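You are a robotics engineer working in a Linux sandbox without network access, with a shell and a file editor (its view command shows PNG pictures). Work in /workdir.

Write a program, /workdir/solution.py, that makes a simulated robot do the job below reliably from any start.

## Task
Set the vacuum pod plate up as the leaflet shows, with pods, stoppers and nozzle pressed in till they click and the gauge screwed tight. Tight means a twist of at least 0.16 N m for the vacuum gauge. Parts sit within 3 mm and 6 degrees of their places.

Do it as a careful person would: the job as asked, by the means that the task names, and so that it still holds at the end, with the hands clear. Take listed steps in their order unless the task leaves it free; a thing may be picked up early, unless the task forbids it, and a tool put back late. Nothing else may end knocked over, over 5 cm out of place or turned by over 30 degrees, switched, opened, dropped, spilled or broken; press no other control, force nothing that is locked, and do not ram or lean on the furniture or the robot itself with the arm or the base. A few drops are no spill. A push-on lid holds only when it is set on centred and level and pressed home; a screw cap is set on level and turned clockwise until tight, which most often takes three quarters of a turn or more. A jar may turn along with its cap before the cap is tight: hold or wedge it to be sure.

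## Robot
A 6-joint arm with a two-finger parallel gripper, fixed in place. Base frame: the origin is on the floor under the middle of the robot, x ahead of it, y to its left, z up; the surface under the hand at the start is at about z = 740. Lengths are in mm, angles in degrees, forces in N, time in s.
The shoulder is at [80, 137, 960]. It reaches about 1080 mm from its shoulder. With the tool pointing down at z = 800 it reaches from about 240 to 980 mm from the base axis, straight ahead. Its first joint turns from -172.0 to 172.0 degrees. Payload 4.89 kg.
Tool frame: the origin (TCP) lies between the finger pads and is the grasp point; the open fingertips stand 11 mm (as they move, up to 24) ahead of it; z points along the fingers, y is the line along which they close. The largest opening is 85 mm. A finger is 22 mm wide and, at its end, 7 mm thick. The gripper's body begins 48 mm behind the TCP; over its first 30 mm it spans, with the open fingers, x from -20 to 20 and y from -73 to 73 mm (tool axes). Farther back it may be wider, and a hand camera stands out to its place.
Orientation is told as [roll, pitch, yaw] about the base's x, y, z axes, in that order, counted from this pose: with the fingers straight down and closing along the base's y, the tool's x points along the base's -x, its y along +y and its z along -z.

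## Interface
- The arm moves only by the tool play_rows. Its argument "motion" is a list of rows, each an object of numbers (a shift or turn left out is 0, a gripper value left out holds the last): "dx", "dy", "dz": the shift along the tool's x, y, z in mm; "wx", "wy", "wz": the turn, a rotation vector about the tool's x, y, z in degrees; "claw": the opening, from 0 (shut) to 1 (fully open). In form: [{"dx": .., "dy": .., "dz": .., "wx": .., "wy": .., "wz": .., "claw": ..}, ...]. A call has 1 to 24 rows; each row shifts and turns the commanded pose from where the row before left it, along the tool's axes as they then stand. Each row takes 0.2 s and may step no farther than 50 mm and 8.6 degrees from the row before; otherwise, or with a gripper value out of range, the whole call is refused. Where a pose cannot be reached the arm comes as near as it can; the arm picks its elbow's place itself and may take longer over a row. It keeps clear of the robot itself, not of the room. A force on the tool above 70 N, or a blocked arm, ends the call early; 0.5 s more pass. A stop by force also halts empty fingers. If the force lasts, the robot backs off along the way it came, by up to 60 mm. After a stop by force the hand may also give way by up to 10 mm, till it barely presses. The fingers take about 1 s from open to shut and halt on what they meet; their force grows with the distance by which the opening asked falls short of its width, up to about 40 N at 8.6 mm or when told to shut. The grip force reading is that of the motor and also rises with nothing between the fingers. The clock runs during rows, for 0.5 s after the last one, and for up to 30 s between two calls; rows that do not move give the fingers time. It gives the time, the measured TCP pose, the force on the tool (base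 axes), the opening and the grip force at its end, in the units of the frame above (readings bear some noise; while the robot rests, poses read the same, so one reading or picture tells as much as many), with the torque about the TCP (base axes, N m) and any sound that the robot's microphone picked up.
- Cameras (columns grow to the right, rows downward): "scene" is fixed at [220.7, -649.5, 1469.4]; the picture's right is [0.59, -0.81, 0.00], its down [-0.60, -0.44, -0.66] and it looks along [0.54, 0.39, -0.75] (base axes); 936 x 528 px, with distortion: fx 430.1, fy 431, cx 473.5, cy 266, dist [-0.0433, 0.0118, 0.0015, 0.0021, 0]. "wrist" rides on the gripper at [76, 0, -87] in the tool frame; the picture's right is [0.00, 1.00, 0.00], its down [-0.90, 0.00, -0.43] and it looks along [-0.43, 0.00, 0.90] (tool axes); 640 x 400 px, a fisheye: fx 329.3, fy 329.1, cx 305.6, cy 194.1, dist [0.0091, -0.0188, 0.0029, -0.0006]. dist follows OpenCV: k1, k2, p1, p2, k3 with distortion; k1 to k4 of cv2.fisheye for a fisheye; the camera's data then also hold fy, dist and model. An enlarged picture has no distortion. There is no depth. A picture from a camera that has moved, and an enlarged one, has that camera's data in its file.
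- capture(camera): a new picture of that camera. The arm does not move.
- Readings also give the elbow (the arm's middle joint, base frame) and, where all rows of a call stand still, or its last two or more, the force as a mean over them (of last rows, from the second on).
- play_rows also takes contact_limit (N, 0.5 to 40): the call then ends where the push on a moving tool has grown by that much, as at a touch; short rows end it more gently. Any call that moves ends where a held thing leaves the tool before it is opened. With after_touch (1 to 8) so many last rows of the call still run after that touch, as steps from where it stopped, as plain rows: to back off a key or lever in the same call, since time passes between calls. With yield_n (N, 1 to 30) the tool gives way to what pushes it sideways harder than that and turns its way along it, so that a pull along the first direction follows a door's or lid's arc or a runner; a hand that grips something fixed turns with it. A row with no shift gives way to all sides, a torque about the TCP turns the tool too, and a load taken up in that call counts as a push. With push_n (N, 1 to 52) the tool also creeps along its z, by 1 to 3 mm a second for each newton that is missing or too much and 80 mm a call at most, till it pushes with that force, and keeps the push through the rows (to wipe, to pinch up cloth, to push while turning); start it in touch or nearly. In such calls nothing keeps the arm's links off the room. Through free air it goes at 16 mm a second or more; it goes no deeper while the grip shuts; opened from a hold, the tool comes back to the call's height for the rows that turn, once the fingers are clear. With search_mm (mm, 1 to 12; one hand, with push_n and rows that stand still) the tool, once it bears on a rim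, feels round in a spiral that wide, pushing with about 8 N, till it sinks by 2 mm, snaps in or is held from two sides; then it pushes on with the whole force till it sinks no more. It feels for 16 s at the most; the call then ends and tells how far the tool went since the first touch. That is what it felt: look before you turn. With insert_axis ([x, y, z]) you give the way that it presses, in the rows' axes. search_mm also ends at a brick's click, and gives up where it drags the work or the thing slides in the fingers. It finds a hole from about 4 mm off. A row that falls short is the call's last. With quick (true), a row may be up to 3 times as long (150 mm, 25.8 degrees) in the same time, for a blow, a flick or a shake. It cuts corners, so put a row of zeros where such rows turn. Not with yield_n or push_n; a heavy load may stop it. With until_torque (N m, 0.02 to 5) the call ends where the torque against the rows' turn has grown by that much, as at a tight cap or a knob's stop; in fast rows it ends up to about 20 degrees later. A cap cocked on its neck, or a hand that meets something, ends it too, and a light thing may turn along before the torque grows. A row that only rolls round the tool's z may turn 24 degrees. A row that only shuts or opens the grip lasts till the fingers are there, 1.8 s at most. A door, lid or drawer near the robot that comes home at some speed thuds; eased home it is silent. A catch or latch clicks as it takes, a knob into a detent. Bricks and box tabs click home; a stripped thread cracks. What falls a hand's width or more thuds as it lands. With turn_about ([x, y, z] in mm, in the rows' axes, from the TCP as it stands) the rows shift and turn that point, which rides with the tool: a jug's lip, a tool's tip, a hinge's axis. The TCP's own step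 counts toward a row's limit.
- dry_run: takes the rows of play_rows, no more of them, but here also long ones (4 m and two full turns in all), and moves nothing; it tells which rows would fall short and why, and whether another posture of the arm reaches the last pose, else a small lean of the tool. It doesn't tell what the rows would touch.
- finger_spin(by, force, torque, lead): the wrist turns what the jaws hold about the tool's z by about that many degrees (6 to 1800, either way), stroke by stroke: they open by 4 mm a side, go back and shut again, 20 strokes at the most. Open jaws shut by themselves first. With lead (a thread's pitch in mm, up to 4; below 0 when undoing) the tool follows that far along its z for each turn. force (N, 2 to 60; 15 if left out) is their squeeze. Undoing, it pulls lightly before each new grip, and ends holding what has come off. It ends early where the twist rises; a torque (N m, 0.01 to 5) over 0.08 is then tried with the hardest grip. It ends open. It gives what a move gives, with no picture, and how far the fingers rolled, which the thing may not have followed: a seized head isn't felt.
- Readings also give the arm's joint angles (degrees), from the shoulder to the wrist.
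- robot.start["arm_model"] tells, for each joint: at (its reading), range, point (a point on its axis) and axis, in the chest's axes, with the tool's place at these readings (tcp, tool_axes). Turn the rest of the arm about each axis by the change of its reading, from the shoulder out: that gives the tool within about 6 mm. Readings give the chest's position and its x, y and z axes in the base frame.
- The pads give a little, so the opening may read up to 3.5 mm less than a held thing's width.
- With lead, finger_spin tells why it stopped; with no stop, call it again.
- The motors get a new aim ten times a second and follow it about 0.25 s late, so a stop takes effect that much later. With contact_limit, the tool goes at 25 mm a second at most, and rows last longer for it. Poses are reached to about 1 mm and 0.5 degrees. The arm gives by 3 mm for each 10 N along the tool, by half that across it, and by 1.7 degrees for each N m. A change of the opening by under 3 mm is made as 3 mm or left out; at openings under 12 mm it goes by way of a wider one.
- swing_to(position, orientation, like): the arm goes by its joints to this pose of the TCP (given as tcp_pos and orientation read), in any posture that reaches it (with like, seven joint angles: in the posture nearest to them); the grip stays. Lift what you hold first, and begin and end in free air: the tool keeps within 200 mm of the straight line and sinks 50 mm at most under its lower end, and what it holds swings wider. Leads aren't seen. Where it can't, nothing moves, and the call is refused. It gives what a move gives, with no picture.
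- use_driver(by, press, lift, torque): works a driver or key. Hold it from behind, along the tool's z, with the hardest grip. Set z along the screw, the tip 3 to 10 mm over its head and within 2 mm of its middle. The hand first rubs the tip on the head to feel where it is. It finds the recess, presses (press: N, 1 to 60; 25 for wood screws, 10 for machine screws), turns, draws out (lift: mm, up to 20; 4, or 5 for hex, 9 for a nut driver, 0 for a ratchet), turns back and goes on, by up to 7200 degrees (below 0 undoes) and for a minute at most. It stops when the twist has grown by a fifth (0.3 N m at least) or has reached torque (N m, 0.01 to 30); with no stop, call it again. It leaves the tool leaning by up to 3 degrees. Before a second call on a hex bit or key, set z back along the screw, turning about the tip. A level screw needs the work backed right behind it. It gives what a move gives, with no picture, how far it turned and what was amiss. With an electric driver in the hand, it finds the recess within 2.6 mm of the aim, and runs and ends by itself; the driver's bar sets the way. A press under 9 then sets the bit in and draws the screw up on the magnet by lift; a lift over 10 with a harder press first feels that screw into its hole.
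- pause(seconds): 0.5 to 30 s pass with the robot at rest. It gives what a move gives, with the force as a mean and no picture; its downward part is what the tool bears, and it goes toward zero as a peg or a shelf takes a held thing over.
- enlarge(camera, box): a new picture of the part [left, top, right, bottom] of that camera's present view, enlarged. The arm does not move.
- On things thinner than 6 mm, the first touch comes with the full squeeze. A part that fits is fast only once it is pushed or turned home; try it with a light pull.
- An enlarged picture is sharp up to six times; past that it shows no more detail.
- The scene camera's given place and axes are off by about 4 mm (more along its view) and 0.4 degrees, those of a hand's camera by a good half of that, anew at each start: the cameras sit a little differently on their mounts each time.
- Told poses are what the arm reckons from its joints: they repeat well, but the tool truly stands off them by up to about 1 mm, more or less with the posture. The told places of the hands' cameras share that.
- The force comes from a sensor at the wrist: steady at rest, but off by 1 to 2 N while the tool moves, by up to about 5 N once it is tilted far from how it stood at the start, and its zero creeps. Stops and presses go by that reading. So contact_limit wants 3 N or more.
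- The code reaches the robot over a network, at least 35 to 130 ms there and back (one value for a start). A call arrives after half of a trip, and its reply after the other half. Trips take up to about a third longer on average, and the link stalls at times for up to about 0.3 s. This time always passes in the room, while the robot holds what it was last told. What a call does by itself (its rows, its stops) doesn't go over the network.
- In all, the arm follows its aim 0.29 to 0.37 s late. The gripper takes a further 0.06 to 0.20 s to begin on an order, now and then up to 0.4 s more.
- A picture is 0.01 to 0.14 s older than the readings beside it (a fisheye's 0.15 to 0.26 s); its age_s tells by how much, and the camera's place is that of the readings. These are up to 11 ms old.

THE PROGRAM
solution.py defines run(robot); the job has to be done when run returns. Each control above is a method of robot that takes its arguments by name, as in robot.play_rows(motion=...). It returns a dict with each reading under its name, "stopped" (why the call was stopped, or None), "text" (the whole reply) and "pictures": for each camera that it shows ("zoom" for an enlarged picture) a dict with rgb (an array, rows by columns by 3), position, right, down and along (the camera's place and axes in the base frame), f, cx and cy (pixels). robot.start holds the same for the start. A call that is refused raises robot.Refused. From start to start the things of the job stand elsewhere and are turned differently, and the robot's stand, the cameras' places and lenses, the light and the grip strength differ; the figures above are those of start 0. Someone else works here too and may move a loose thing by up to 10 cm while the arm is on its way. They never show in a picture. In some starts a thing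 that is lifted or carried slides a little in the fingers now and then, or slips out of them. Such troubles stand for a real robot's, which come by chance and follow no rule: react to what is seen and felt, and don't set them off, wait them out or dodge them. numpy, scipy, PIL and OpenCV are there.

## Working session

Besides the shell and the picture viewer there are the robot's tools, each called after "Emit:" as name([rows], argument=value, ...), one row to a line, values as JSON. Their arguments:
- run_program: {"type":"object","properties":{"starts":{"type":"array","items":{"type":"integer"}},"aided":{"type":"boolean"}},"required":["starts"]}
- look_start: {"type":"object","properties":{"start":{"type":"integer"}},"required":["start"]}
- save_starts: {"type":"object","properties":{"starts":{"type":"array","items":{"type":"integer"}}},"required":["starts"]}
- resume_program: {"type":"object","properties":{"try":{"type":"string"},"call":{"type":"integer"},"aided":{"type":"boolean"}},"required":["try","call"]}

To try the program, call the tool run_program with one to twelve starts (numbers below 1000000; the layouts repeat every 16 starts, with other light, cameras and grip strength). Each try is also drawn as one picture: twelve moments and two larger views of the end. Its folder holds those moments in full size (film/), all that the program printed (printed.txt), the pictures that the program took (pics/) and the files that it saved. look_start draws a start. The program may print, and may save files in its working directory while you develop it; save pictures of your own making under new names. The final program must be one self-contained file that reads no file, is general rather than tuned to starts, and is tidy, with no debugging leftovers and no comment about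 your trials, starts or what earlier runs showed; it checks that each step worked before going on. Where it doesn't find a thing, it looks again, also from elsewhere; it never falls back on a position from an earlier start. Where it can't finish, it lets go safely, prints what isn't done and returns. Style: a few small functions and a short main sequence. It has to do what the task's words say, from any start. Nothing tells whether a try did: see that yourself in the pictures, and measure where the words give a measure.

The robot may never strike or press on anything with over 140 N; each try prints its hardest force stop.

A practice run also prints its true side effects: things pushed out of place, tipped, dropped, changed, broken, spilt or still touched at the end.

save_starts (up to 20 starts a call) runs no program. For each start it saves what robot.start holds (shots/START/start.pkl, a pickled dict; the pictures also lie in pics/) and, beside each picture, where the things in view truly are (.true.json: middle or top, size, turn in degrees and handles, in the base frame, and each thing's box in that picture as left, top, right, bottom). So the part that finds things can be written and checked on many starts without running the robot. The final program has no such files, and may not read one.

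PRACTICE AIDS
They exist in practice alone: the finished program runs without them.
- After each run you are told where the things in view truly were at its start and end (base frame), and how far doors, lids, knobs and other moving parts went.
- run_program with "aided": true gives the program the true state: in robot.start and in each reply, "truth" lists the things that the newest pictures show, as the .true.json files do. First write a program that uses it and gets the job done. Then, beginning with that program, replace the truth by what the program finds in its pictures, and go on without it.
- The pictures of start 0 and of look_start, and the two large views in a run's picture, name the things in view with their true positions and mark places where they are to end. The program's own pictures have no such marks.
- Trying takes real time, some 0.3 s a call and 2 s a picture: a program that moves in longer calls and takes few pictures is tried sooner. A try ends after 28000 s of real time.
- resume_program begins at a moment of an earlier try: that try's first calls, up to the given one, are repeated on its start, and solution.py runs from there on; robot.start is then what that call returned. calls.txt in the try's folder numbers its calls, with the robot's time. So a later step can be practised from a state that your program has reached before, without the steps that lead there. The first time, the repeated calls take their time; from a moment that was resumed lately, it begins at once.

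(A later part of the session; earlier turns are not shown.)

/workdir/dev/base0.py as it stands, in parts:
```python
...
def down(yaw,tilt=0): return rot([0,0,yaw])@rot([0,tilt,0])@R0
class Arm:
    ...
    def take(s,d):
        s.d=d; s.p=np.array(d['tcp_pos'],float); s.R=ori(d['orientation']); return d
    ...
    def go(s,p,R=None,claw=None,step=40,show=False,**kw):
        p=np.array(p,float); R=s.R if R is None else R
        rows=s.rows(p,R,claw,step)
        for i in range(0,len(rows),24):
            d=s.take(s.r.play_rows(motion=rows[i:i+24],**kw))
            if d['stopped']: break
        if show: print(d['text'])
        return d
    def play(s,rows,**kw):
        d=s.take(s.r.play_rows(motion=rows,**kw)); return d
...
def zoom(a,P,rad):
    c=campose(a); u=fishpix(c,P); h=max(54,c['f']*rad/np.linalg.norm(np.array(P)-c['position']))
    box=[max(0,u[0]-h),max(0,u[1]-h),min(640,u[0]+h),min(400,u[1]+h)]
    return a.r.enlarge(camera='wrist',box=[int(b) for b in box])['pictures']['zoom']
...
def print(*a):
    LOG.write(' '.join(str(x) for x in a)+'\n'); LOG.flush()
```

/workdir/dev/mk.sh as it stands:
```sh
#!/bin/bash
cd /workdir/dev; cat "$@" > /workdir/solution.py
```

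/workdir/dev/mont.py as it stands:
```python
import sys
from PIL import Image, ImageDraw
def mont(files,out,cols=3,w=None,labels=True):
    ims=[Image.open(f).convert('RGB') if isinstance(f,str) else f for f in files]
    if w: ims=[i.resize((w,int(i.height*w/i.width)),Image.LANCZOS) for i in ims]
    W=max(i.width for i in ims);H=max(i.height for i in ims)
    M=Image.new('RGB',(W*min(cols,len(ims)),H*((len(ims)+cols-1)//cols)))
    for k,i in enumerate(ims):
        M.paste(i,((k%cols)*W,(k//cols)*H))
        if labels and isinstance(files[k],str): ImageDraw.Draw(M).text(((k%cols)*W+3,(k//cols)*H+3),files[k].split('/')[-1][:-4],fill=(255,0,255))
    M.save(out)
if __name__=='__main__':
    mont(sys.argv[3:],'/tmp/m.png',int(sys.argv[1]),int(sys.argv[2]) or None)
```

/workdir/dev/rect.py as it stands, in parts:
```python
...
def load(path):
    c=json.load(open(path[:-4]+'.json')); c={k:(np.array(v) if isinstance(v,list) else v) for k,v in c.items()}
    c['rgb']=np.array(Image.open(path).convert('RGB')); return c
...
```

View /tmp/m.png

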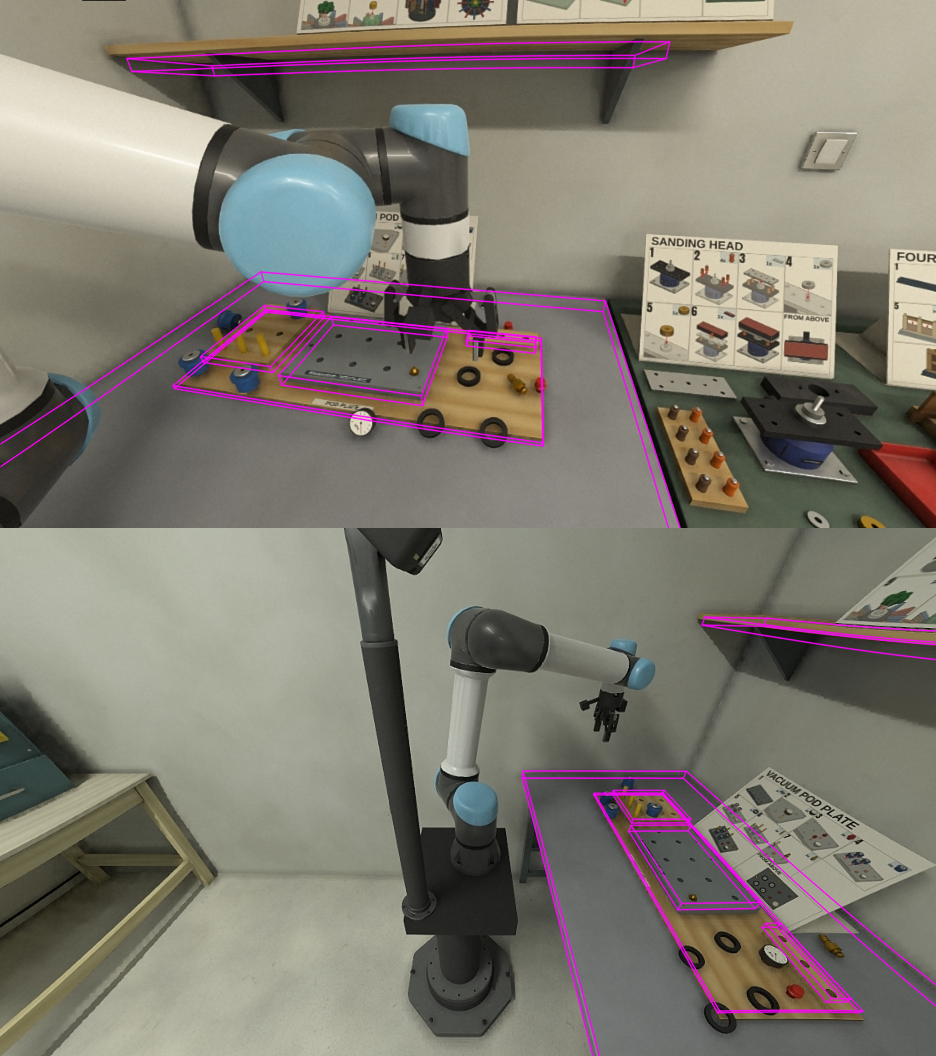

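```bash
cd /workdir/dev && cat >> base0.py <<'E'
def brief(s,tag=''):
    d=s.d
    skip=('time_s','tcp_pos','orientation','contact_force','wrist_torque','finger_gap','grip_force','stopped','text','pictures','truth','joint angles','elbow','chest position','chest axes','arm_model',"joints allow a turn about the tool's z of")
    print(tag,d['time_s'],d['tcp_pos'],d['orientation'],'F',d['contact_force'],'T',d['wrist_torque'],'gap',d['finger_gap'],d['grip_force'],d['stopped'] or '',{k:v for k,v in d.items() if k not in skip} or '')
Arm.brief=brief
def tip(gap): return 11+np.sqrt(57.15**2-(gap/2-4.9)**2)-43.04
PICS=[]
def keep(a,z,name):
    z['name']=name; z['p']=a.p.copy(); z['R']=a.R.copy(); z['q']=a.d['joint angles']; z['gap']=a.d['finger_gap']; PICS.append(z); pickle.dump(PICS,open('pics.pkl','wb'))
def inhand(a,name,dz=20,rad=45): keep(a,zoom(a,a.p+dz*a.R[:,2],rad),name)
def tr(a,name):
    d=a.r.capture(camera='wrist'); d2=a.r.capture(camera='scene')
    T=[t for t in d.get('truth',[])+d2.get('truth',[]) if name in t['name']]
    if T:
        t=min(T,key=lambda t:np.linalg.norm(np.array(t['centre'])-a.p)); print('   truth',t['name'],t['centre'],t['yaw'],t['tilt'])
E
cat > e4.py <<'E'
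def run(robot):
    a=Arm(robot); D=down(0)
    def pick(P,z,op,cl=0,R=D):
        a.go([a.p[0],a.p[1],900]); a.go([P[0],P[1],900],R,claw=op/85); a.go([P[0],P[1],z],R); a.play([{'claw':cl/85}]); a.brief('grip'); a.go([P[0],P[1],900],R); a.brief('lifted')
    a.go([620,-100,900],D,claw=0); a.go([620,-100,810],D); a.brief('above')
    a.go([620,-100,790],D,contact_limit=5); a.brief('touch')
    a.play([{'dz':0},{'dz':0},{'dz':0}]); a.brief('zero')
    a.play([{'dz':2},{'dz':0},{'dz':0}]); a.brief('+2')
    a.play([{'dz':2},{'dz':0},{'dz':0}]); a.brief('+2')
    a.play([{'dz':0},{'dz':0},{'dz':0}]); a.brief('zero')
    a.play([{'dz':-2},{'dz':0},{'dz':0}]); a.brief('-2')
    a.go([620,-100,850],D); a.brief('up')
    pick([469,-453],781-16+tip(47),75); inhand(a,'gauge',10); tr(a,'gauge')
    a.go([560,-188,900],D); a.go([560,-188,835],D); inhand(a,'gauge over')
    a.go([560,-188,795],D,contact_limit=4); a.brief('gauge touch'); tr(a,'gauge')
    a.play([{'dz':0}]*3,push_n=8,search_mm=3); a.brief('search'); tr(a,'gauge')
    for i in range(3):
        a.take(robot.finger_spin(by=720,force=30,torque=0.25,lead=1.0)); a.brief('spin'); tr(a,'gauge')
    a.play([{'claw':1}]); a.go([560,-188,900],a.R); a.go([560,-188,900],D); keep(a,zoom(a,[560,-188,800],50),'gauge done')
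    pick([564,-423],779-9+tip(20),45); inhand(a,'stopper',25,30); tr(a,'stopper')
    a.go([560,-125,900],D); a.go([560,-125,830],D)
    a.go([560,-125,795],D,contact_limit=4); a.brief('stopper touch'); tr(a,'stopper')
    for f in (8,15,25,35):
        a.play([{'dz':0}]*5,push_n=f); a.brief('push %d'%f)
    tr(a,'stopper')
    a.play([{'claw':0.5}]); a.go([560,-125,900],D)
    pick([725,200],809-7-8+tip(52)-8,75); inhand(a,'pod',20,45); tr(a,'pod')
    a.go([645,-45,900],D); a.go([645,-45,850],D)
    a.go([645,-45,800],D,contact_limit=4); a.brief('pod touch'); tr(a,'vacuum pod')
    a.play([{'dz':0}]*3,push_n=30,search_mm=3); a.brief('search'); tr(a,'vacuum pod')
    a.play([{'claw':0.9}]); a.go([645,-45,900],D)
    pick([505,-385],750+tip(50),70,50); inhand(a,'ring',15,45); tr(a,'ring')
    a.go([645,-45,900],D); a.go([645,-45,850],D); inhand(a,'ring over',15,45)
    a.go([645,-45,825],D,contact_limit=4); a.brief('ring touch'); tr(a,'ring')
    a.play([{'claw':0.8}]); a.go([645,-45,900],D); tr(a,'ring'); keep(a,zoom(a,[645,-45,815],50),'ring done')
    pick([565,180],825-25+tip(16),40); inhand(a,'pin',35,45); tr(a,'pin')
    a.go([710,-45,920],D); a.go([710,-45,870],D)
    a.go([710,-45,825],D,contact_limit=4); a.brief('pin touch'); tr(a,'pin')
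    a.play([{'dz':0}]*3,push_n=15,search_mm=3); a.brief('search'); tr(a,'pin')
    a.play([{'claw':0.5}]); a.go([710,-45,920],D); tr(a,'pin')
E
./mk.sh base0.py e4.py
```

```text
(no output)
```

Emit:
run_program(starts=[1], aided=true)

```text
start 1: the program ran to its end; ended at 241 s after 117 calls; force stops 0; side effects: none; picture: runs/006_start1/film.png
truly, at the start (base frame, mm): seal ring middle [494.0, -286.0, 754.0], turned -141.0 degrees; seal ring middle [505.0, -385.0, 754.0], turned -90.0 degrees; seal ring middle [590.0, -300.0, 754.0], turned -90.0 degrees; seal ring middle [658.0, -455.0, 754.0], turned -33.0 degrees; stop pin middle [565.0, 300.0, 788.0], turned -90.0 degrees; stop pin middle [565.0, 240.0, 788.0], turned -90.0 degrees; stop pin middle [565.0, 180.0, 788.0], turned -90.0 degrees; vacuum pod middle [508.0, 170.0, 777.0], turned -159.0 degrees; vacuum pod middle [725.0, 290.0, 781.0], turned -90.0 degrees; vacuum pod middle [493.0, 271.0, 777.0], turned -157.0 degrees; vacuum pod middle [725.0, 200.0, 781.0], turned -90.0 degrees; port stopper middle [564.0, -423.0, 764.0], turned 111.0 degrees; port stopper middle [649.0, -285.0, 764.0], turned -85.0 degrees; hose nozzle middle [766.0, -564.0, 752.0], turned -80.0 degrees; vacuum gauge middle [469.0, -453.0, 765.0], turned 7.0 degrees; pod plate middle [620.0, -60.0, 770.0], turned -90.0 degrees
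truly, at the end (base frame, mm): seal ring middle [494.0, -286.0, 754.0], turned -141.0 degrees; seal ring middle [504.0, -385.0, 754.0], turned -90.0 degrees; seal ring middle [590.0, -300.0, 754.0], turned -90.0 degrees; seal ring middle [658.0, -455.0, 754.0], turned -33.0 degrees; stop pin middle [565.0, 300.0, 788.0], turned -90.0 degrees; stop pin middle [565.0, 240.0, 788.0], turned -90.0 degrees; stop pin middle [710.0, -45.0, 799.0], turned -85.0 degrees; vacuum pod middle [508.0, 170.0, 777.0], turned -159.0 degrees; vacuum pod middle [725.0, 290.0, 781.0], turned -90.0 degrees; vacuum pod middle [493.0, 271.0, 777.0], turned -157.0 degrees; vacuum pod middle [645.0, -45.0, 793.0], turned -89.0 degrees; port stopper middle [560.0, -125.0, 779.0], turned 111.0 degrees; port stopper middle [649.0, -285.0, 764.0], turned -85.0 degrees; hose nozzle middle [766.0, -564.0, 752.0], turned -80.0 degrees; vacuum gauge middle [558.0, -188.0, 798.0], turned 10.0 degrees; pod plate middle [620.0, -60.0, 770.0], turned -90.0 degrees
```

```bash
cd /workdir; d=$(ls -d runs/* | tail -1); echo $d; cat $d/log.txt; python3 dev/mont.py 3 400 $(ls $d/pics/*zoom.png)
```

```text
runs/006_start1
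above 3.5 [620.3, -100.2, 810.7] [0.1, -0.2, 0.0] F [0.1, 0.2, -0.5] T [-0.02, 0.02, 0.0] gap 0.0 35.0  
touch 4.9 [620.1, -100.2, 802.1] [0.1, -0.1, 0.0] F [0.5, 0.5, 2.0] T [-0.07, 0.06, 0.03] gap 0.0 33.3 stopped in row 1: the force on the tool changed by as much as was asked; the commanded pose now lies on the row's line, as far along as the tool got {'stopped in row 1': "the force on the tool changed by as much as was asked; the commanded pose now lies on the row's line, as far along as the tool got"}
zero 6.2 [620.0, -100.2, 802.1] [0.1, -0.2, 0.0] F [0.5, 0.5, 1.0] T [-0.08, 0.06, 0.03] gap 0.0 33.8  {'mean force': [0.46, 0.56, 1.14]}
+2 7.5 [620.1, -100.2, 802.1] [0.1, -0.1, 0.0] F [-0.5, 1.1, 5.6] T [-0.08, 0.12, 0.01] gap 0.0 33.8  {'mean force': [-0.48, 1.01, 5.39]}
+2 9.0 [620.1, -100.2, 802.1] [0.0, -0.1, 0.0] F [-1.7, 1.5, 10.6] T [-0.06, 0.15, 0.02] gap 0.0 34.0  {'mean force': [-1.61, 1.43, 10.28]}
zero 10.3 [620.1, -100.2, 802.1] [0.0, -0.1, 0.0] F [-1.9, 1.5, 10.8] T [-0.06, 0.12, 0.02] gap 0.0 34.2  {'mean force': [-1.71, 1.41, 10.62]}
-2 11.7 [620.1, -100.2, 802.1] [0.0, -0.1, 0.0] F [-0.4, 1.1, 5.7] T [-0.07, 0.13, 0.01] gap 0.0 33.6  {'mean force': [-0.61, 1.01, 6.04]}
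up 12.8 [620.3, -100.2, 847.9] [-0.1, 0.2, 0.0] F [-1.0, 0.5, 0.0] T [-0.07, -0.13, -0.02] gap 0.0 34.7  
grip 20.3 [469.6, -453.8, 786.5] [-0.1, -0.3, 0.0] F [0.3, 0.1, 0.5] T [-0.01, 0.06, -0.01] gap 46.4 42.2  {'mean force': [0.37, 0.05, 0.61]}
lifted 21.6 [468.5, -452.9, 900.2] [0.0, 0.0, 0.0] F [-0.2, -0.1, -1.6] T [0.03, -0.03, -0.02] gap 46.4 41.9  
   truth vacuum gauge [468.0, -453.0, 879.0] 7.0 0
gauge touch 26.6 [560.0, -188.5, 829.3] [0.0, -0.1, 0.0] F [0.0, -0.4, 0.2] T [0.05, -0.02, 0.0] gap 46.4 42.3 stopped in row 1: the force on the tool changed by as much as was asked; the commanded pose now lies on the row's line, as far along as the tool got {'stopped in row 1': "the force on the tool changed by as much as was asked; the commanded pose now lies on the row's line, as far along as the tool got"}
   truth vacuum gauge [560.0, -189.0, 808.0] 7.0 1
search 31.5 [558.3, -187.5, 824.3] [-0.3, 0.2, 0.0] F [0.0, -0.3, 1.0] T [-0.04, -0.05, 0.0] gap 46.4 42.9 stopped in row 3: it sank and bears again, or is held from two sides; the commanded pose is now the measured one {'mean force': [-0.49, 0.46, 6.06], 'the tool went since the first touch': [-1.9, 1.2, -5.2], 'stopped in row 3': 'it sank and bears again, or is held from two sides; the commanded pose is now the measured one'}
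   truth vacuum gauge [558.0, -188.0, 803.0] 7.0 0
spin 79.4 [557.5, -187.4, 822.3] [0.5, -0.3, -179.6] F [0.5, -0.4, 0.0] T [0.05, 0.08, -0.01] gap 68.0 0.0  {'mean force': [0.43, -0.62, -0.05], 'fingers rolled': 720.0, 'strokes': 5}
   truth vacuum gauge [558.0, -188.0, 800.0] 8.0 0
spin 119.6 [557.7, -187.6, 822.0] [-0.7, -0.3, -119.4] F [0.4, -0.2, -0.3] T [0.03, 0.05, -0.01] gap 68.0 0.1 the twist at the wrist rose to the torque asked for {'mean force': [0.6, -0.17, -0.35], 'fingers rolled': 313.0, 'strokes': 4}
   truth vacuum gauge [558.0, -188.0, 798.0] 12.0 0
spin 133.4 [557.8, -187.5, 822.3] [-0.7, -0.2, -121.7] F [0.2, -0.1, -0.5] T [0.02, 0.03, 0.0] gap 68.0 0.1 the twist at the wrist rose to the torque asked for {'mean force': [0.3, 0.02, -0.39], 'fingers rolled': 0.0, 'strokes': 2}
   truth vacuum gauge [558.0, -188.0, 798.0] 10.0 0
grip 146.3 [564.7, -422.6, 794.6] [0.0, -0.2, 0.0] F [-0.2, -0.4, 0.2] T [0.1, -0.02, 0.03] gap 19.7 43.7  {'mean force': [-0.2, -0.35, 0.08]}
lifted 147.7 [564.0, -422.9, 899.8] [0.1, 0.0, 0.0] F [0.1, -0.2, -0.6] T [0.03, 0.02, -0.02] gap 19.7 43.9  
   truth port stopper [563.0, -423.0, 869.0] 111.0 0
stopper touch 153.1 [560.4, -124.7, 810.8] [0.0, 0.0, 0.0] F [0.4, 0.3, 0.9] T [0.03, -0.01, -0.01] gap 19.7 43.6 stopped in row 1: the force on the tool changed by as much as was asked; the commanded pose now lies on the row's line, as far along as the tool got {'stopped in row 1': "the force on the tool changed by as much as was asked; the commanded pose now lies on the row's line, as far along as the tool got"}
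   truth port stopper [560.0, -125.0, 780.0] 111.0 1
push 8 155.0 [560.6, -124.8, 810.6] [0.0, 0.0, 0.0] F [-1.0, 0.7, 7.7] T [0.09, 0.03, -0.01] gap 19.7 43.4  {'mean force': [-0.96, 0.71, 7.02]}
push 15 156.7 [560.7, -124.8, 810.5] [0.0, 0.0, 0.0] F [-2.5, 1.5, 15.1] T [0.12, 0.12, 0.0] gap 19.7 43.7  {'mean force': [-2.32, 1.47, 13.89]}
push 25 158.4 [560.7, -124.6, 809.5] [0.0, 0.0, -0.1] F [-5.2, 3.2, 23.5] T [0.14, 0.18, -0.02] gap 19.7 43.5  {'mean force': [-4.38, 3.23, 22.14], 'heard': 'snap'}
push 35 160.2 [560.8, -124.6, 807.0] [0.0, -0.2, -0.1] F [-4.5, 5.2, 32.1] T [0.24, 0.1, -0.03] gap 20.0 44.1  {'mean force': [-4.29, 5.3, 30.57]}
   truth port stopper [560.0, -125.0, 779.0] 111.0 0
grip 171.1 [725.1, 199.6, 806.8] [0.0, -0.3, -0.1] F [-0.3, -0.2, -0.3] T [0.02, -0.04, 0.0] gap 51.6 43.4  {'mean force': [-0.36, -0.16, -0.24]}
lifted 172.4 [724.8, 199.8, 900.3] [0.0, 0.2, -0.1] F [0.0, 0.2, -1.3] T [-0.03, 0.0, -0.02] gap 51.6 43.1  
   truth vacuum pod [725.0, 200.0, 875.0] -90.0 1
pod touch 177.7 [645.0, -45.0, 830.8] [0.0, -0.3, -0.1] F [-0.1, 0.5, -1.7] T [0.08, -0.03, -0.02] gap 51.6 42.9 stopped in row 2: the force on the tool changed by as much as was asked; the commanded pose now lies on the row's line, as far along as the tool got {'stopped in row 2': "the force on the tool changed by as much as was asked; the commanded pose now lies on the row's line, as far along as the tool got"}
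   truth vacuum pod [645.0, -45.0, 805.0] -90.0 0
search 187.6 [644.6, -44.3, 817.7] [-1.0, -1.1, 0.6] F [0.6, -0.2, 0.8] T [0.13, -0.1, -0.02] gap 51.6 43.7 stopped in row 3: it sank and bears again, or is held from two sides; the commanded pose is now the measured one {'mean force': [0.06, 1.06, 6.48], 'the tool went since the first touch': [-0.7, 0.5, -1.5], 'heard': 'snap', 'stopped in row 3': 'it sank and bears again, or is held from two sides; the commanded pose is now the measured one'}
   truth vacuum pod [645.0, -45.0, 793.0] -89.0 0
grip 197.3 [505.5, -384.8, 771.2] [-0.1, 0.2, 0.1] F [0.4, -0.1, 0.3] T [-0.04, 0.1, 0.01] gap 50.5 0.9  {'mean force': [0.56, -0.15, 0.01]}
lifted 198.8 [504.5, -385.1, 900.5] [0.1, -0.1, -0.3] F [-0.1, -0.7, -0.4] T [0.1, 0.0, -0.01] gap 50.5 0.4  
   truth seal ring [504.0, -385.0, 877.0] -90.0 0
ring touch 204.7 [645.1, -45.2, 834.5] [0.1, 0.1, 0.1] F [-0.4, -0.3, 1.0] T [0.06, -0.04, 0.02] gap 50.0 0.4 stopped in row 1: the force on the tool changed by as much as was asked; the commanded pose now lies on the row's line, as far along as the tool got {'stopped in row 1': "the force on the tool changed by as much as was asked; the commanded pose now lies on the row's line, as far along as the tool got"}
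   truth seal ring [590.0, -300.0, 754.0] -90.0 0
   truth seal ring [590.0, -300.0, 754.0] -90.0 0
grip 213.1 [565.2, 179.9, 825.3] [0.0, 0.1, 0.1] F [-0.1, 0.3, 0.6] T [-0.06, -0.01, 0.0] gap 15.9 44.0  {'mean force': [-0.23, 0.23, 0.55]}
lifted 214.2 [564.9, 180.5, 899.8] [0.0, 0.1, 0.1] F [0.4, 0.3, -1.2] T [-0.04, 0.06, -0.02] gap 15.9 44.3  
   truth stop pin [565.0, 181.0, 863.0] -90.0 0
pin touch 220.1 [710.2, -44.7, 836.7] [-0.2, -0.1, -0.4] F [-0.1, 0.7, 1.3] T [0.0, 0.06, -0.01] gap 15.9 43.7 stopped in row 2: the force on the tool changed by as much as was asked; the commanded pose now lies on the row's line, as far along as the tool got {'stopped in row 2': "the force on the tool changed by as much as was asked; the commanded pose now lies on the row's line, as far along as the tool got"}
   truth stop pin [710.0, -45.0, 800.0] -90.0 0
search 237.5 [712.4, -44.5, 836.1] [-0.1, 0.2, -0.7] F [-5.4, 0.4, 8.5] T [0.07, 0.27, 0.0] gap 15.9 44.6  {'mean force': [-1.56, 0.67, 7.65], 'the tool went since the first touch': [2.3, 0.4, -0.3]}
   truth stop pin [712.0, -44.0, 800.0] -85.0 3
   truth stop pin [710.0, -45.0, 799.0] -85.0 0
```

View /tmp/m.png

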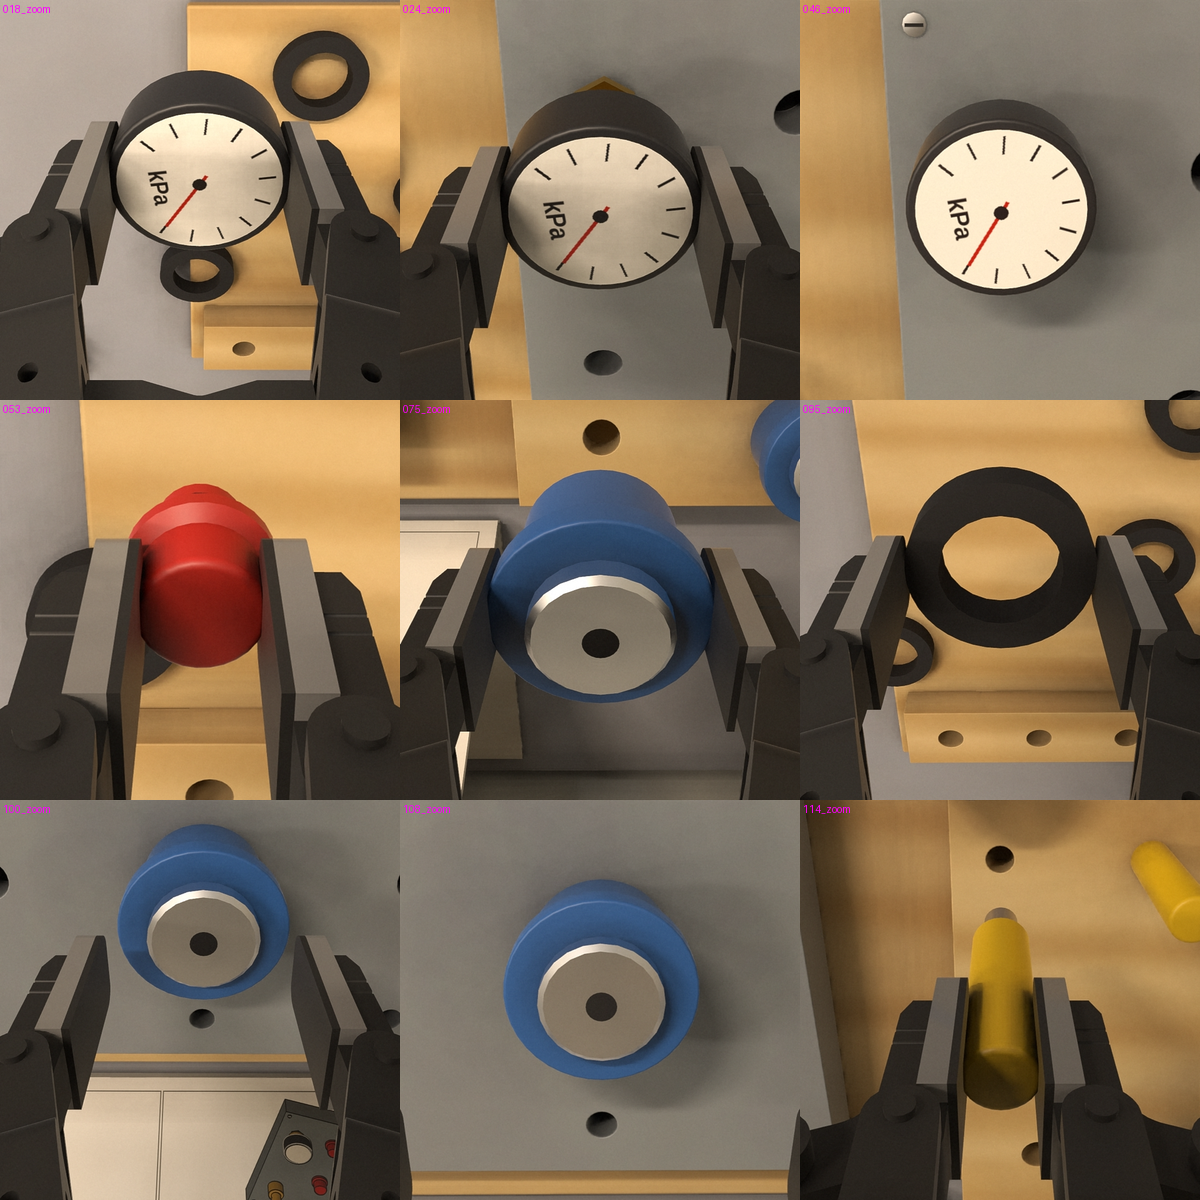

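```bash
cd /workdir/dev; sed -n 84,92p ../runs/006_start1/calls.txt; sed -i "s/d\['stopped'\] or '',{k:v for k,v in d.items() if k not in skip}/(d['stopped'] or '')[:50],{k:v for k,v in d.items() if k not in skip and not k.startswith('stopped')}/" base0.py
cat > e5.py <<'E'
def inhand(a,name,dz=20,rad=45): keep(a,a.r.enlarge(camera='wrist',box=[190,130,420,360])['pictures']['zoom'],name)
def run(robot):
    a=Arm(robot); D=down(0)
    a.go([505,-385,900],D,claw=70/85); a.go([505,-385,750+tip(50)],D)
    for g in (49,46,43,38,30,0):
        a.play([{'claw':g/85}]); a.play([{'dz':0}]*2); a.brief('g%d'%g); inhand(a,'r')
    a.play([{'claw':70/85}]); a.play([{'claw':46/85}]); a.brief('46')
    a.go([505,-385,900],D); a.brief('lifted'); tr(a,'ring'); inhand(a,'r')
    a.go([645,-45,900],D); a.go([645,-45,860],D); inhand(a,'ring over'); tr(a,'ring')
    a.go([645,-45,825],D,contact_limit=4); a.brief('ring touch'); tr(a,'ring');inhand(a,'ring over')
    a.play([{'claw':0.8}]); a.go([645,-45,900],D); tr(a,'ring'); inhand(a,'ring done')
E
./mk.sh base0.py e5.py
```

```text
84 198.9 s enlarge
85 198.9 s capture
86 199.0 s capture
87 201.8 s play_rows
88 203.0 s play_rows
89 203.0 s enlarge
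90 204.7 s play_rows
91 204.7 s capture
92 204.8 s capture
```

Emit:
resume_program(try="006_start1", call=89, aided=true)

```text
start 1: the program ran to its end; ended at 237 s after 40 calls; force stops 0; side effects: none; picture: runs/007_start1/film.png
truly, at the start (base frame, mm): seal ring middle [494.0, -286.0, 754.0], turned -141.0 degrees; seal ring middle [505.0, -385.0, 754.0], turned -90.0 degrees; seal ring middle [590.0, -300.0, 754.0], turned -90.0 degrees; seal ring middle [658.0, -455.0, 754.0], turned -33.0 degrees; stop pin middle [565.0, 300.0, 788.0], turned -90.0 degrees; stop pin middle [565.0, 240.0, 788.0], turned -90.0 degrees; stop pin middle [565.0, 180.0, 788.0], turned -90.0 degrees; vacuum pod middle [508.0, 170.0, 777.0], turned -159.0 degrees; vacuum pod middle [725.0, 290.0, 781.0], turned -90.0 degrees; vacuum pod middle [493.0, 271.0, 777.0], turned -157.0 degrees; vacuum pod middle [725.0, 200.0, 781.0], turned -90.0 degrees; port stopper middle [564.0, -423.0, 764.0], turned 111.0 degrees; port stopper middle [649.0, -285.0, 764.0], turned -85.0 degrees; hose nozzle middle [766.0, -564.0, 752.0], turned -80.0 degrees; vacuum gauge middle [469.0, -453.0, 765.0], turned 7.0 degrees; pod plate middle [620.0, -60.0, 770.0], turned -90.0 degrees
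truly, at the end (base frame, mm): seal ring middle [494.0, -286.0, 754.0], turned -141.0 degrees; seal ring middle [645.0, -45.0, 819.0], turned -89.0 degrees; seal ring middle [590.0, -300.0, 754.0], turned -90.0 degrees; seal ring middle [658.0, -455.0, 754.0], turned -33.0 degrees; stop pin middle [565.0, 300.0, 788.0], turned -90.0 degrees; stop pin middle [565.0, 240.0, 788.0], turned -90.0 degrees; stop pin middle [565.0, 180.0, 788.0], turned -90.0 degrees; vacuum pod middle [508.0, 170.0, 777.0], turned -159.0 degrees; vacuum pod middle [725.0, 290.0, 781.0], turned -90.0 degrees; vacuum pod middle [493.0, 271.0, 777.0], turned -157.0 degrees; vacuum pod middle [645.0, -45.0, 793.0], turned -89.0 degrees; port stopper middle [560.0, -125.0, 779.0], turned 111.0 degrees; port stopper middle [649.0, -285.0, 764.0], turned -85.0 degrees; hose nozzle middle [766.0, -564.0, 752.0], turned -80.0 degrees; vacuum gauge middle [558.0, -188.0, 798.0], turned 10.0 degrees; pod plate middle [620.0, -60.0, 770.0], turned -90.0 degrees
```

```bash
cd /workdir; d=$(ls -d runs/* | tail -1); echo $d; cat $d/log.txt; python3 dev/mont.py 4 320 $(ls $d/pics/*zoom.png | tail -10)
```

```text
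runs/007_start1
g49 210.1 [504.5, -385.1, 771.5] [-0.1, -0.2, -0.4] F [0.2, -0.1, 0.3] T [0.05, 0.05, 0.0] gap 49.1 1.0  {'mean force': [0.28, -0.18, 0.37]}
g46 212.4 [504.5, -384.9, 771.9] [-0.1, -0.2, -0.4] F [1.0, 0.2, 0.9] T [0.12, 0.12, -0.01] gap 45.9 2.5  {'mean force': [0.77, 0.41, 0.89]}
g43 215.1 [504.4, -384.9, 772.0] [-0.1, -0.2, -0.4] F [0.5, -0.6, -0.3] T [0.08, 0.11, -0.01] gap 44.0 2.7  {'mean force': [0.49, -0.54, -0.26]}
g38 217.4 [504.6, -385.0, 773.1] [-0.1, -0.2, -0.4] F [0.0, 0.2, 2.1] T [0.05, 0.08, -0.02] gap 38.9 6.9  {'mean force': [-0.05, 0.16, 2.07]}
g30 220.4 [504.8, -385.1, 772.9] [0.2, -0.1, -0.3] F [-1.4, 1.1, 2.4] T [0.14, 0.11, 0.02] gap 33.2 15.1  {'mean force': [-1.46, 1.37, 2.43]}
g0 223.0 [505.0, -385.1, 773.2] [-0.5, 0.1, -0.3] F [0.4, 1.0, 4.5] T [-0.05, 0.12, -0.03] gap 28.1 41.0  {'mean force': [0.45, 1.01, 4.53]}
46 226.8 [504.9, -384.9, 774.0] [-0.3, 0.2, -0.3] F [0.4, -1.0, 1.3] T [0.1, 0.06, -0.02] gap 47.2 1.9  {'mean force': [0.5, -0.45, 0.5]}
lifted 228.3 [504.4, -385.4, 897.4] [0.1, -0.1, -0.3] F [-0.1, 0.0, -0.4] T [0.0, -0.01, -0.03] gap 47.2 1.2  
   truth seal ring [504.0, -385.0, 878.0] -90.0 1
   truth seal ring [645.0, -45.0, 840.0] -90.0 1
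ring touch 234.4 [645.4, -44.9, 840.7] [0.3, -0.1, 0.2] F [0.1, -0.2, -0.6] T [0.02, 0.02, -0.01] gap 45.1 1.9 stopped in row 1: the force on the tool changed by 
   truth seal ring [645.0, -45.0, 829.0] -89.0 0
   truth seal ring [645.0, -45.0, 819.0] -89.0 0
```

View /tmp/m.png

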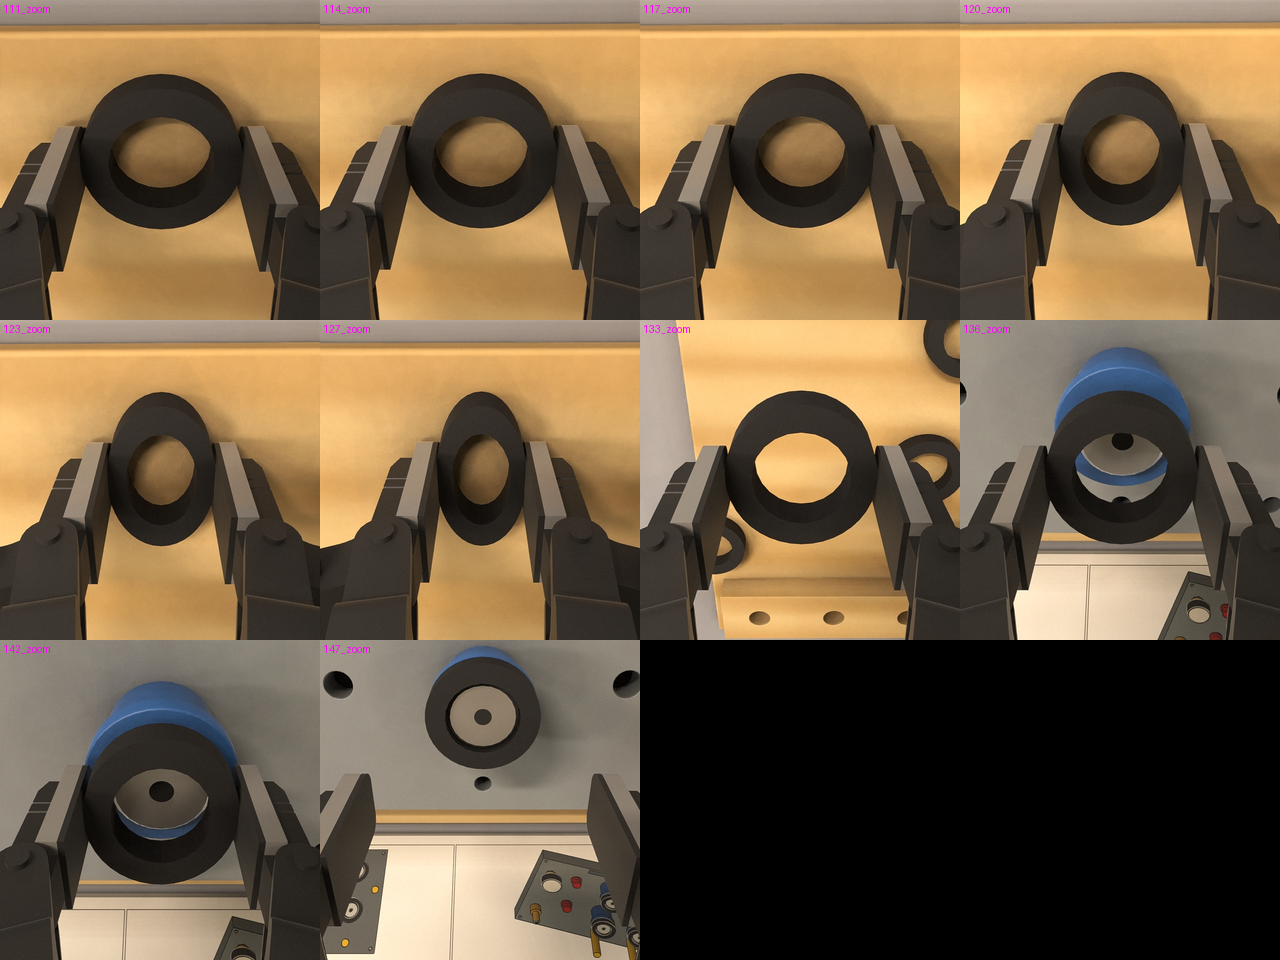

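```bash
cd /workdir/dev; python3 - <<'E'
import pickle,numpy as np
from scipy.spatial.transform import Rotation as Rot
np.set_printoptions(suppress=True,precision=3,linewidth=170)
for i in range(16):
    d=pickle.load(open(f'../shots/{i}/start.pkl','rb')); c=d['pictures']['wrist']; s=d['pictures']['scene']
    R=Rot.from_euler('xyz',d['orientation'],degrees=True).as_matrix()@np.diag([-1.,1,-1])
    print(i,R.T@(c['position']-d['tcp_pos']),R.T@c['along'],c['f'],c['cx'],c['cy'],c['rgb'].shape,s['f'],d['arm_model']['point'][0])
from PIL import Image
a=Image.open('/tmp/m2.png'); a.resize((a.width*3//4,a.height*3//4)).crop((0,230,1080,630)).save('/tmp/m.png')
E
```

```text
0 [ 75.301   0.269 -86.5  ] [-0.429  0.001  0.903] 329.3 305.6 194.1 (400, 640, 3) 430.1 [60.0, 0.0, 0.0]
1 [ 75.4  -0.1 -86.4] [-0.429 -0.001  0.903] 329.3 305.6 194.1 (400, 640, 3) 367.0 [60.0, 0.0, 0.0]
2 [ 76.049   0.2   -86.333] [-0.429 -0.     0.903] 329.3 305.6 194.1 (400, 640, 3) 375.7 [60.0, 0.0, 0.0]
3 [ 75.9   0.1 -86.4] [-0.43   0.001  0.903] 329.3 305.6 194.1 (400, 640, 3) 345.1 [60.0, 0.0, 0.0]
4 [ 75.7    -0.032 -86.5  ] [-0.429  0.001  0.903] 329.3 305.6 194.1 (400, 640, 3) 422.0 [60.0, 0.0, 0.0]
5 [ 75.9  -0.1 -86.5] [-0.432  0.001  0.902] 329.3 305.6 194.1 (400, 640, 3) 299.6 [60.0, 0.0, 0.0]
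6 [ 75.752   0.103 -86.768] [-0.429 -0.001  0.903] 329.3 305.6 194.1 (400, 640, 3) 299.6 [60.0, 0.0, 0.0]
7 [ 75.6   0.2 -86.5] [-0.432 -0.     0.902] 329.3 305.6 194.1 (400, 640, 3) 422.2 [60.0, 0.0, 0.0]
8 [ 75.8     0.181 -86.8  ] [-0.43   0.002  0.903] 329.3 305.6 194.1 (400, 640, 3) 340.1 [60.0, 0.0, 0.0]
9 [ 75.749   0.1   -86.632] [-0.432  0.     0.902] 329.3 305.6 194.1 (400, 640, 3) 440.3 [60.0, 0.0, 0.0]
10 [ 75.8    -0.119 -86.6  ] [-0.431  0.002  0.902] 329.3 305.6 194.1 (400, 640, 3) 385.8 [60.0, 0.0, 0.0]
11 [ 75.9     0.249 -86.801] [-0.43  -0.001  0.903] 329.3 305.6 194.1 (400, 640, 3) 379.8 [60.0, 0.0, 0.0]
12 [ 75.4   -0.05 -86.1 ] [-0.43   0.002  0.903] 329.3 305.6 194.1 (400, 640, 3) 426.4 [60.0, 0.0, 0.0]
13 [ 75.8    -0.151 -86.6  ] [-0.429  0.001  0.903] 329.3 305.6 194.1 (400, 640, 3) 375.7 [60.0, 0.0, 0.0]
14 [ 75.399   0.532 -86.2  ] [-0.432  0.001  0.902] 329.3 305.6 194.1 (400, 640, 3) 344.5 [60.0, 0.0, 0.0]
15 [ 75.6  -0.3 -86.5] [-0.429 -0.     0.903] 329.3 305.6 194.1 (400, 640, 3) 410.9 [60.0, 0.0, 0.0]
```

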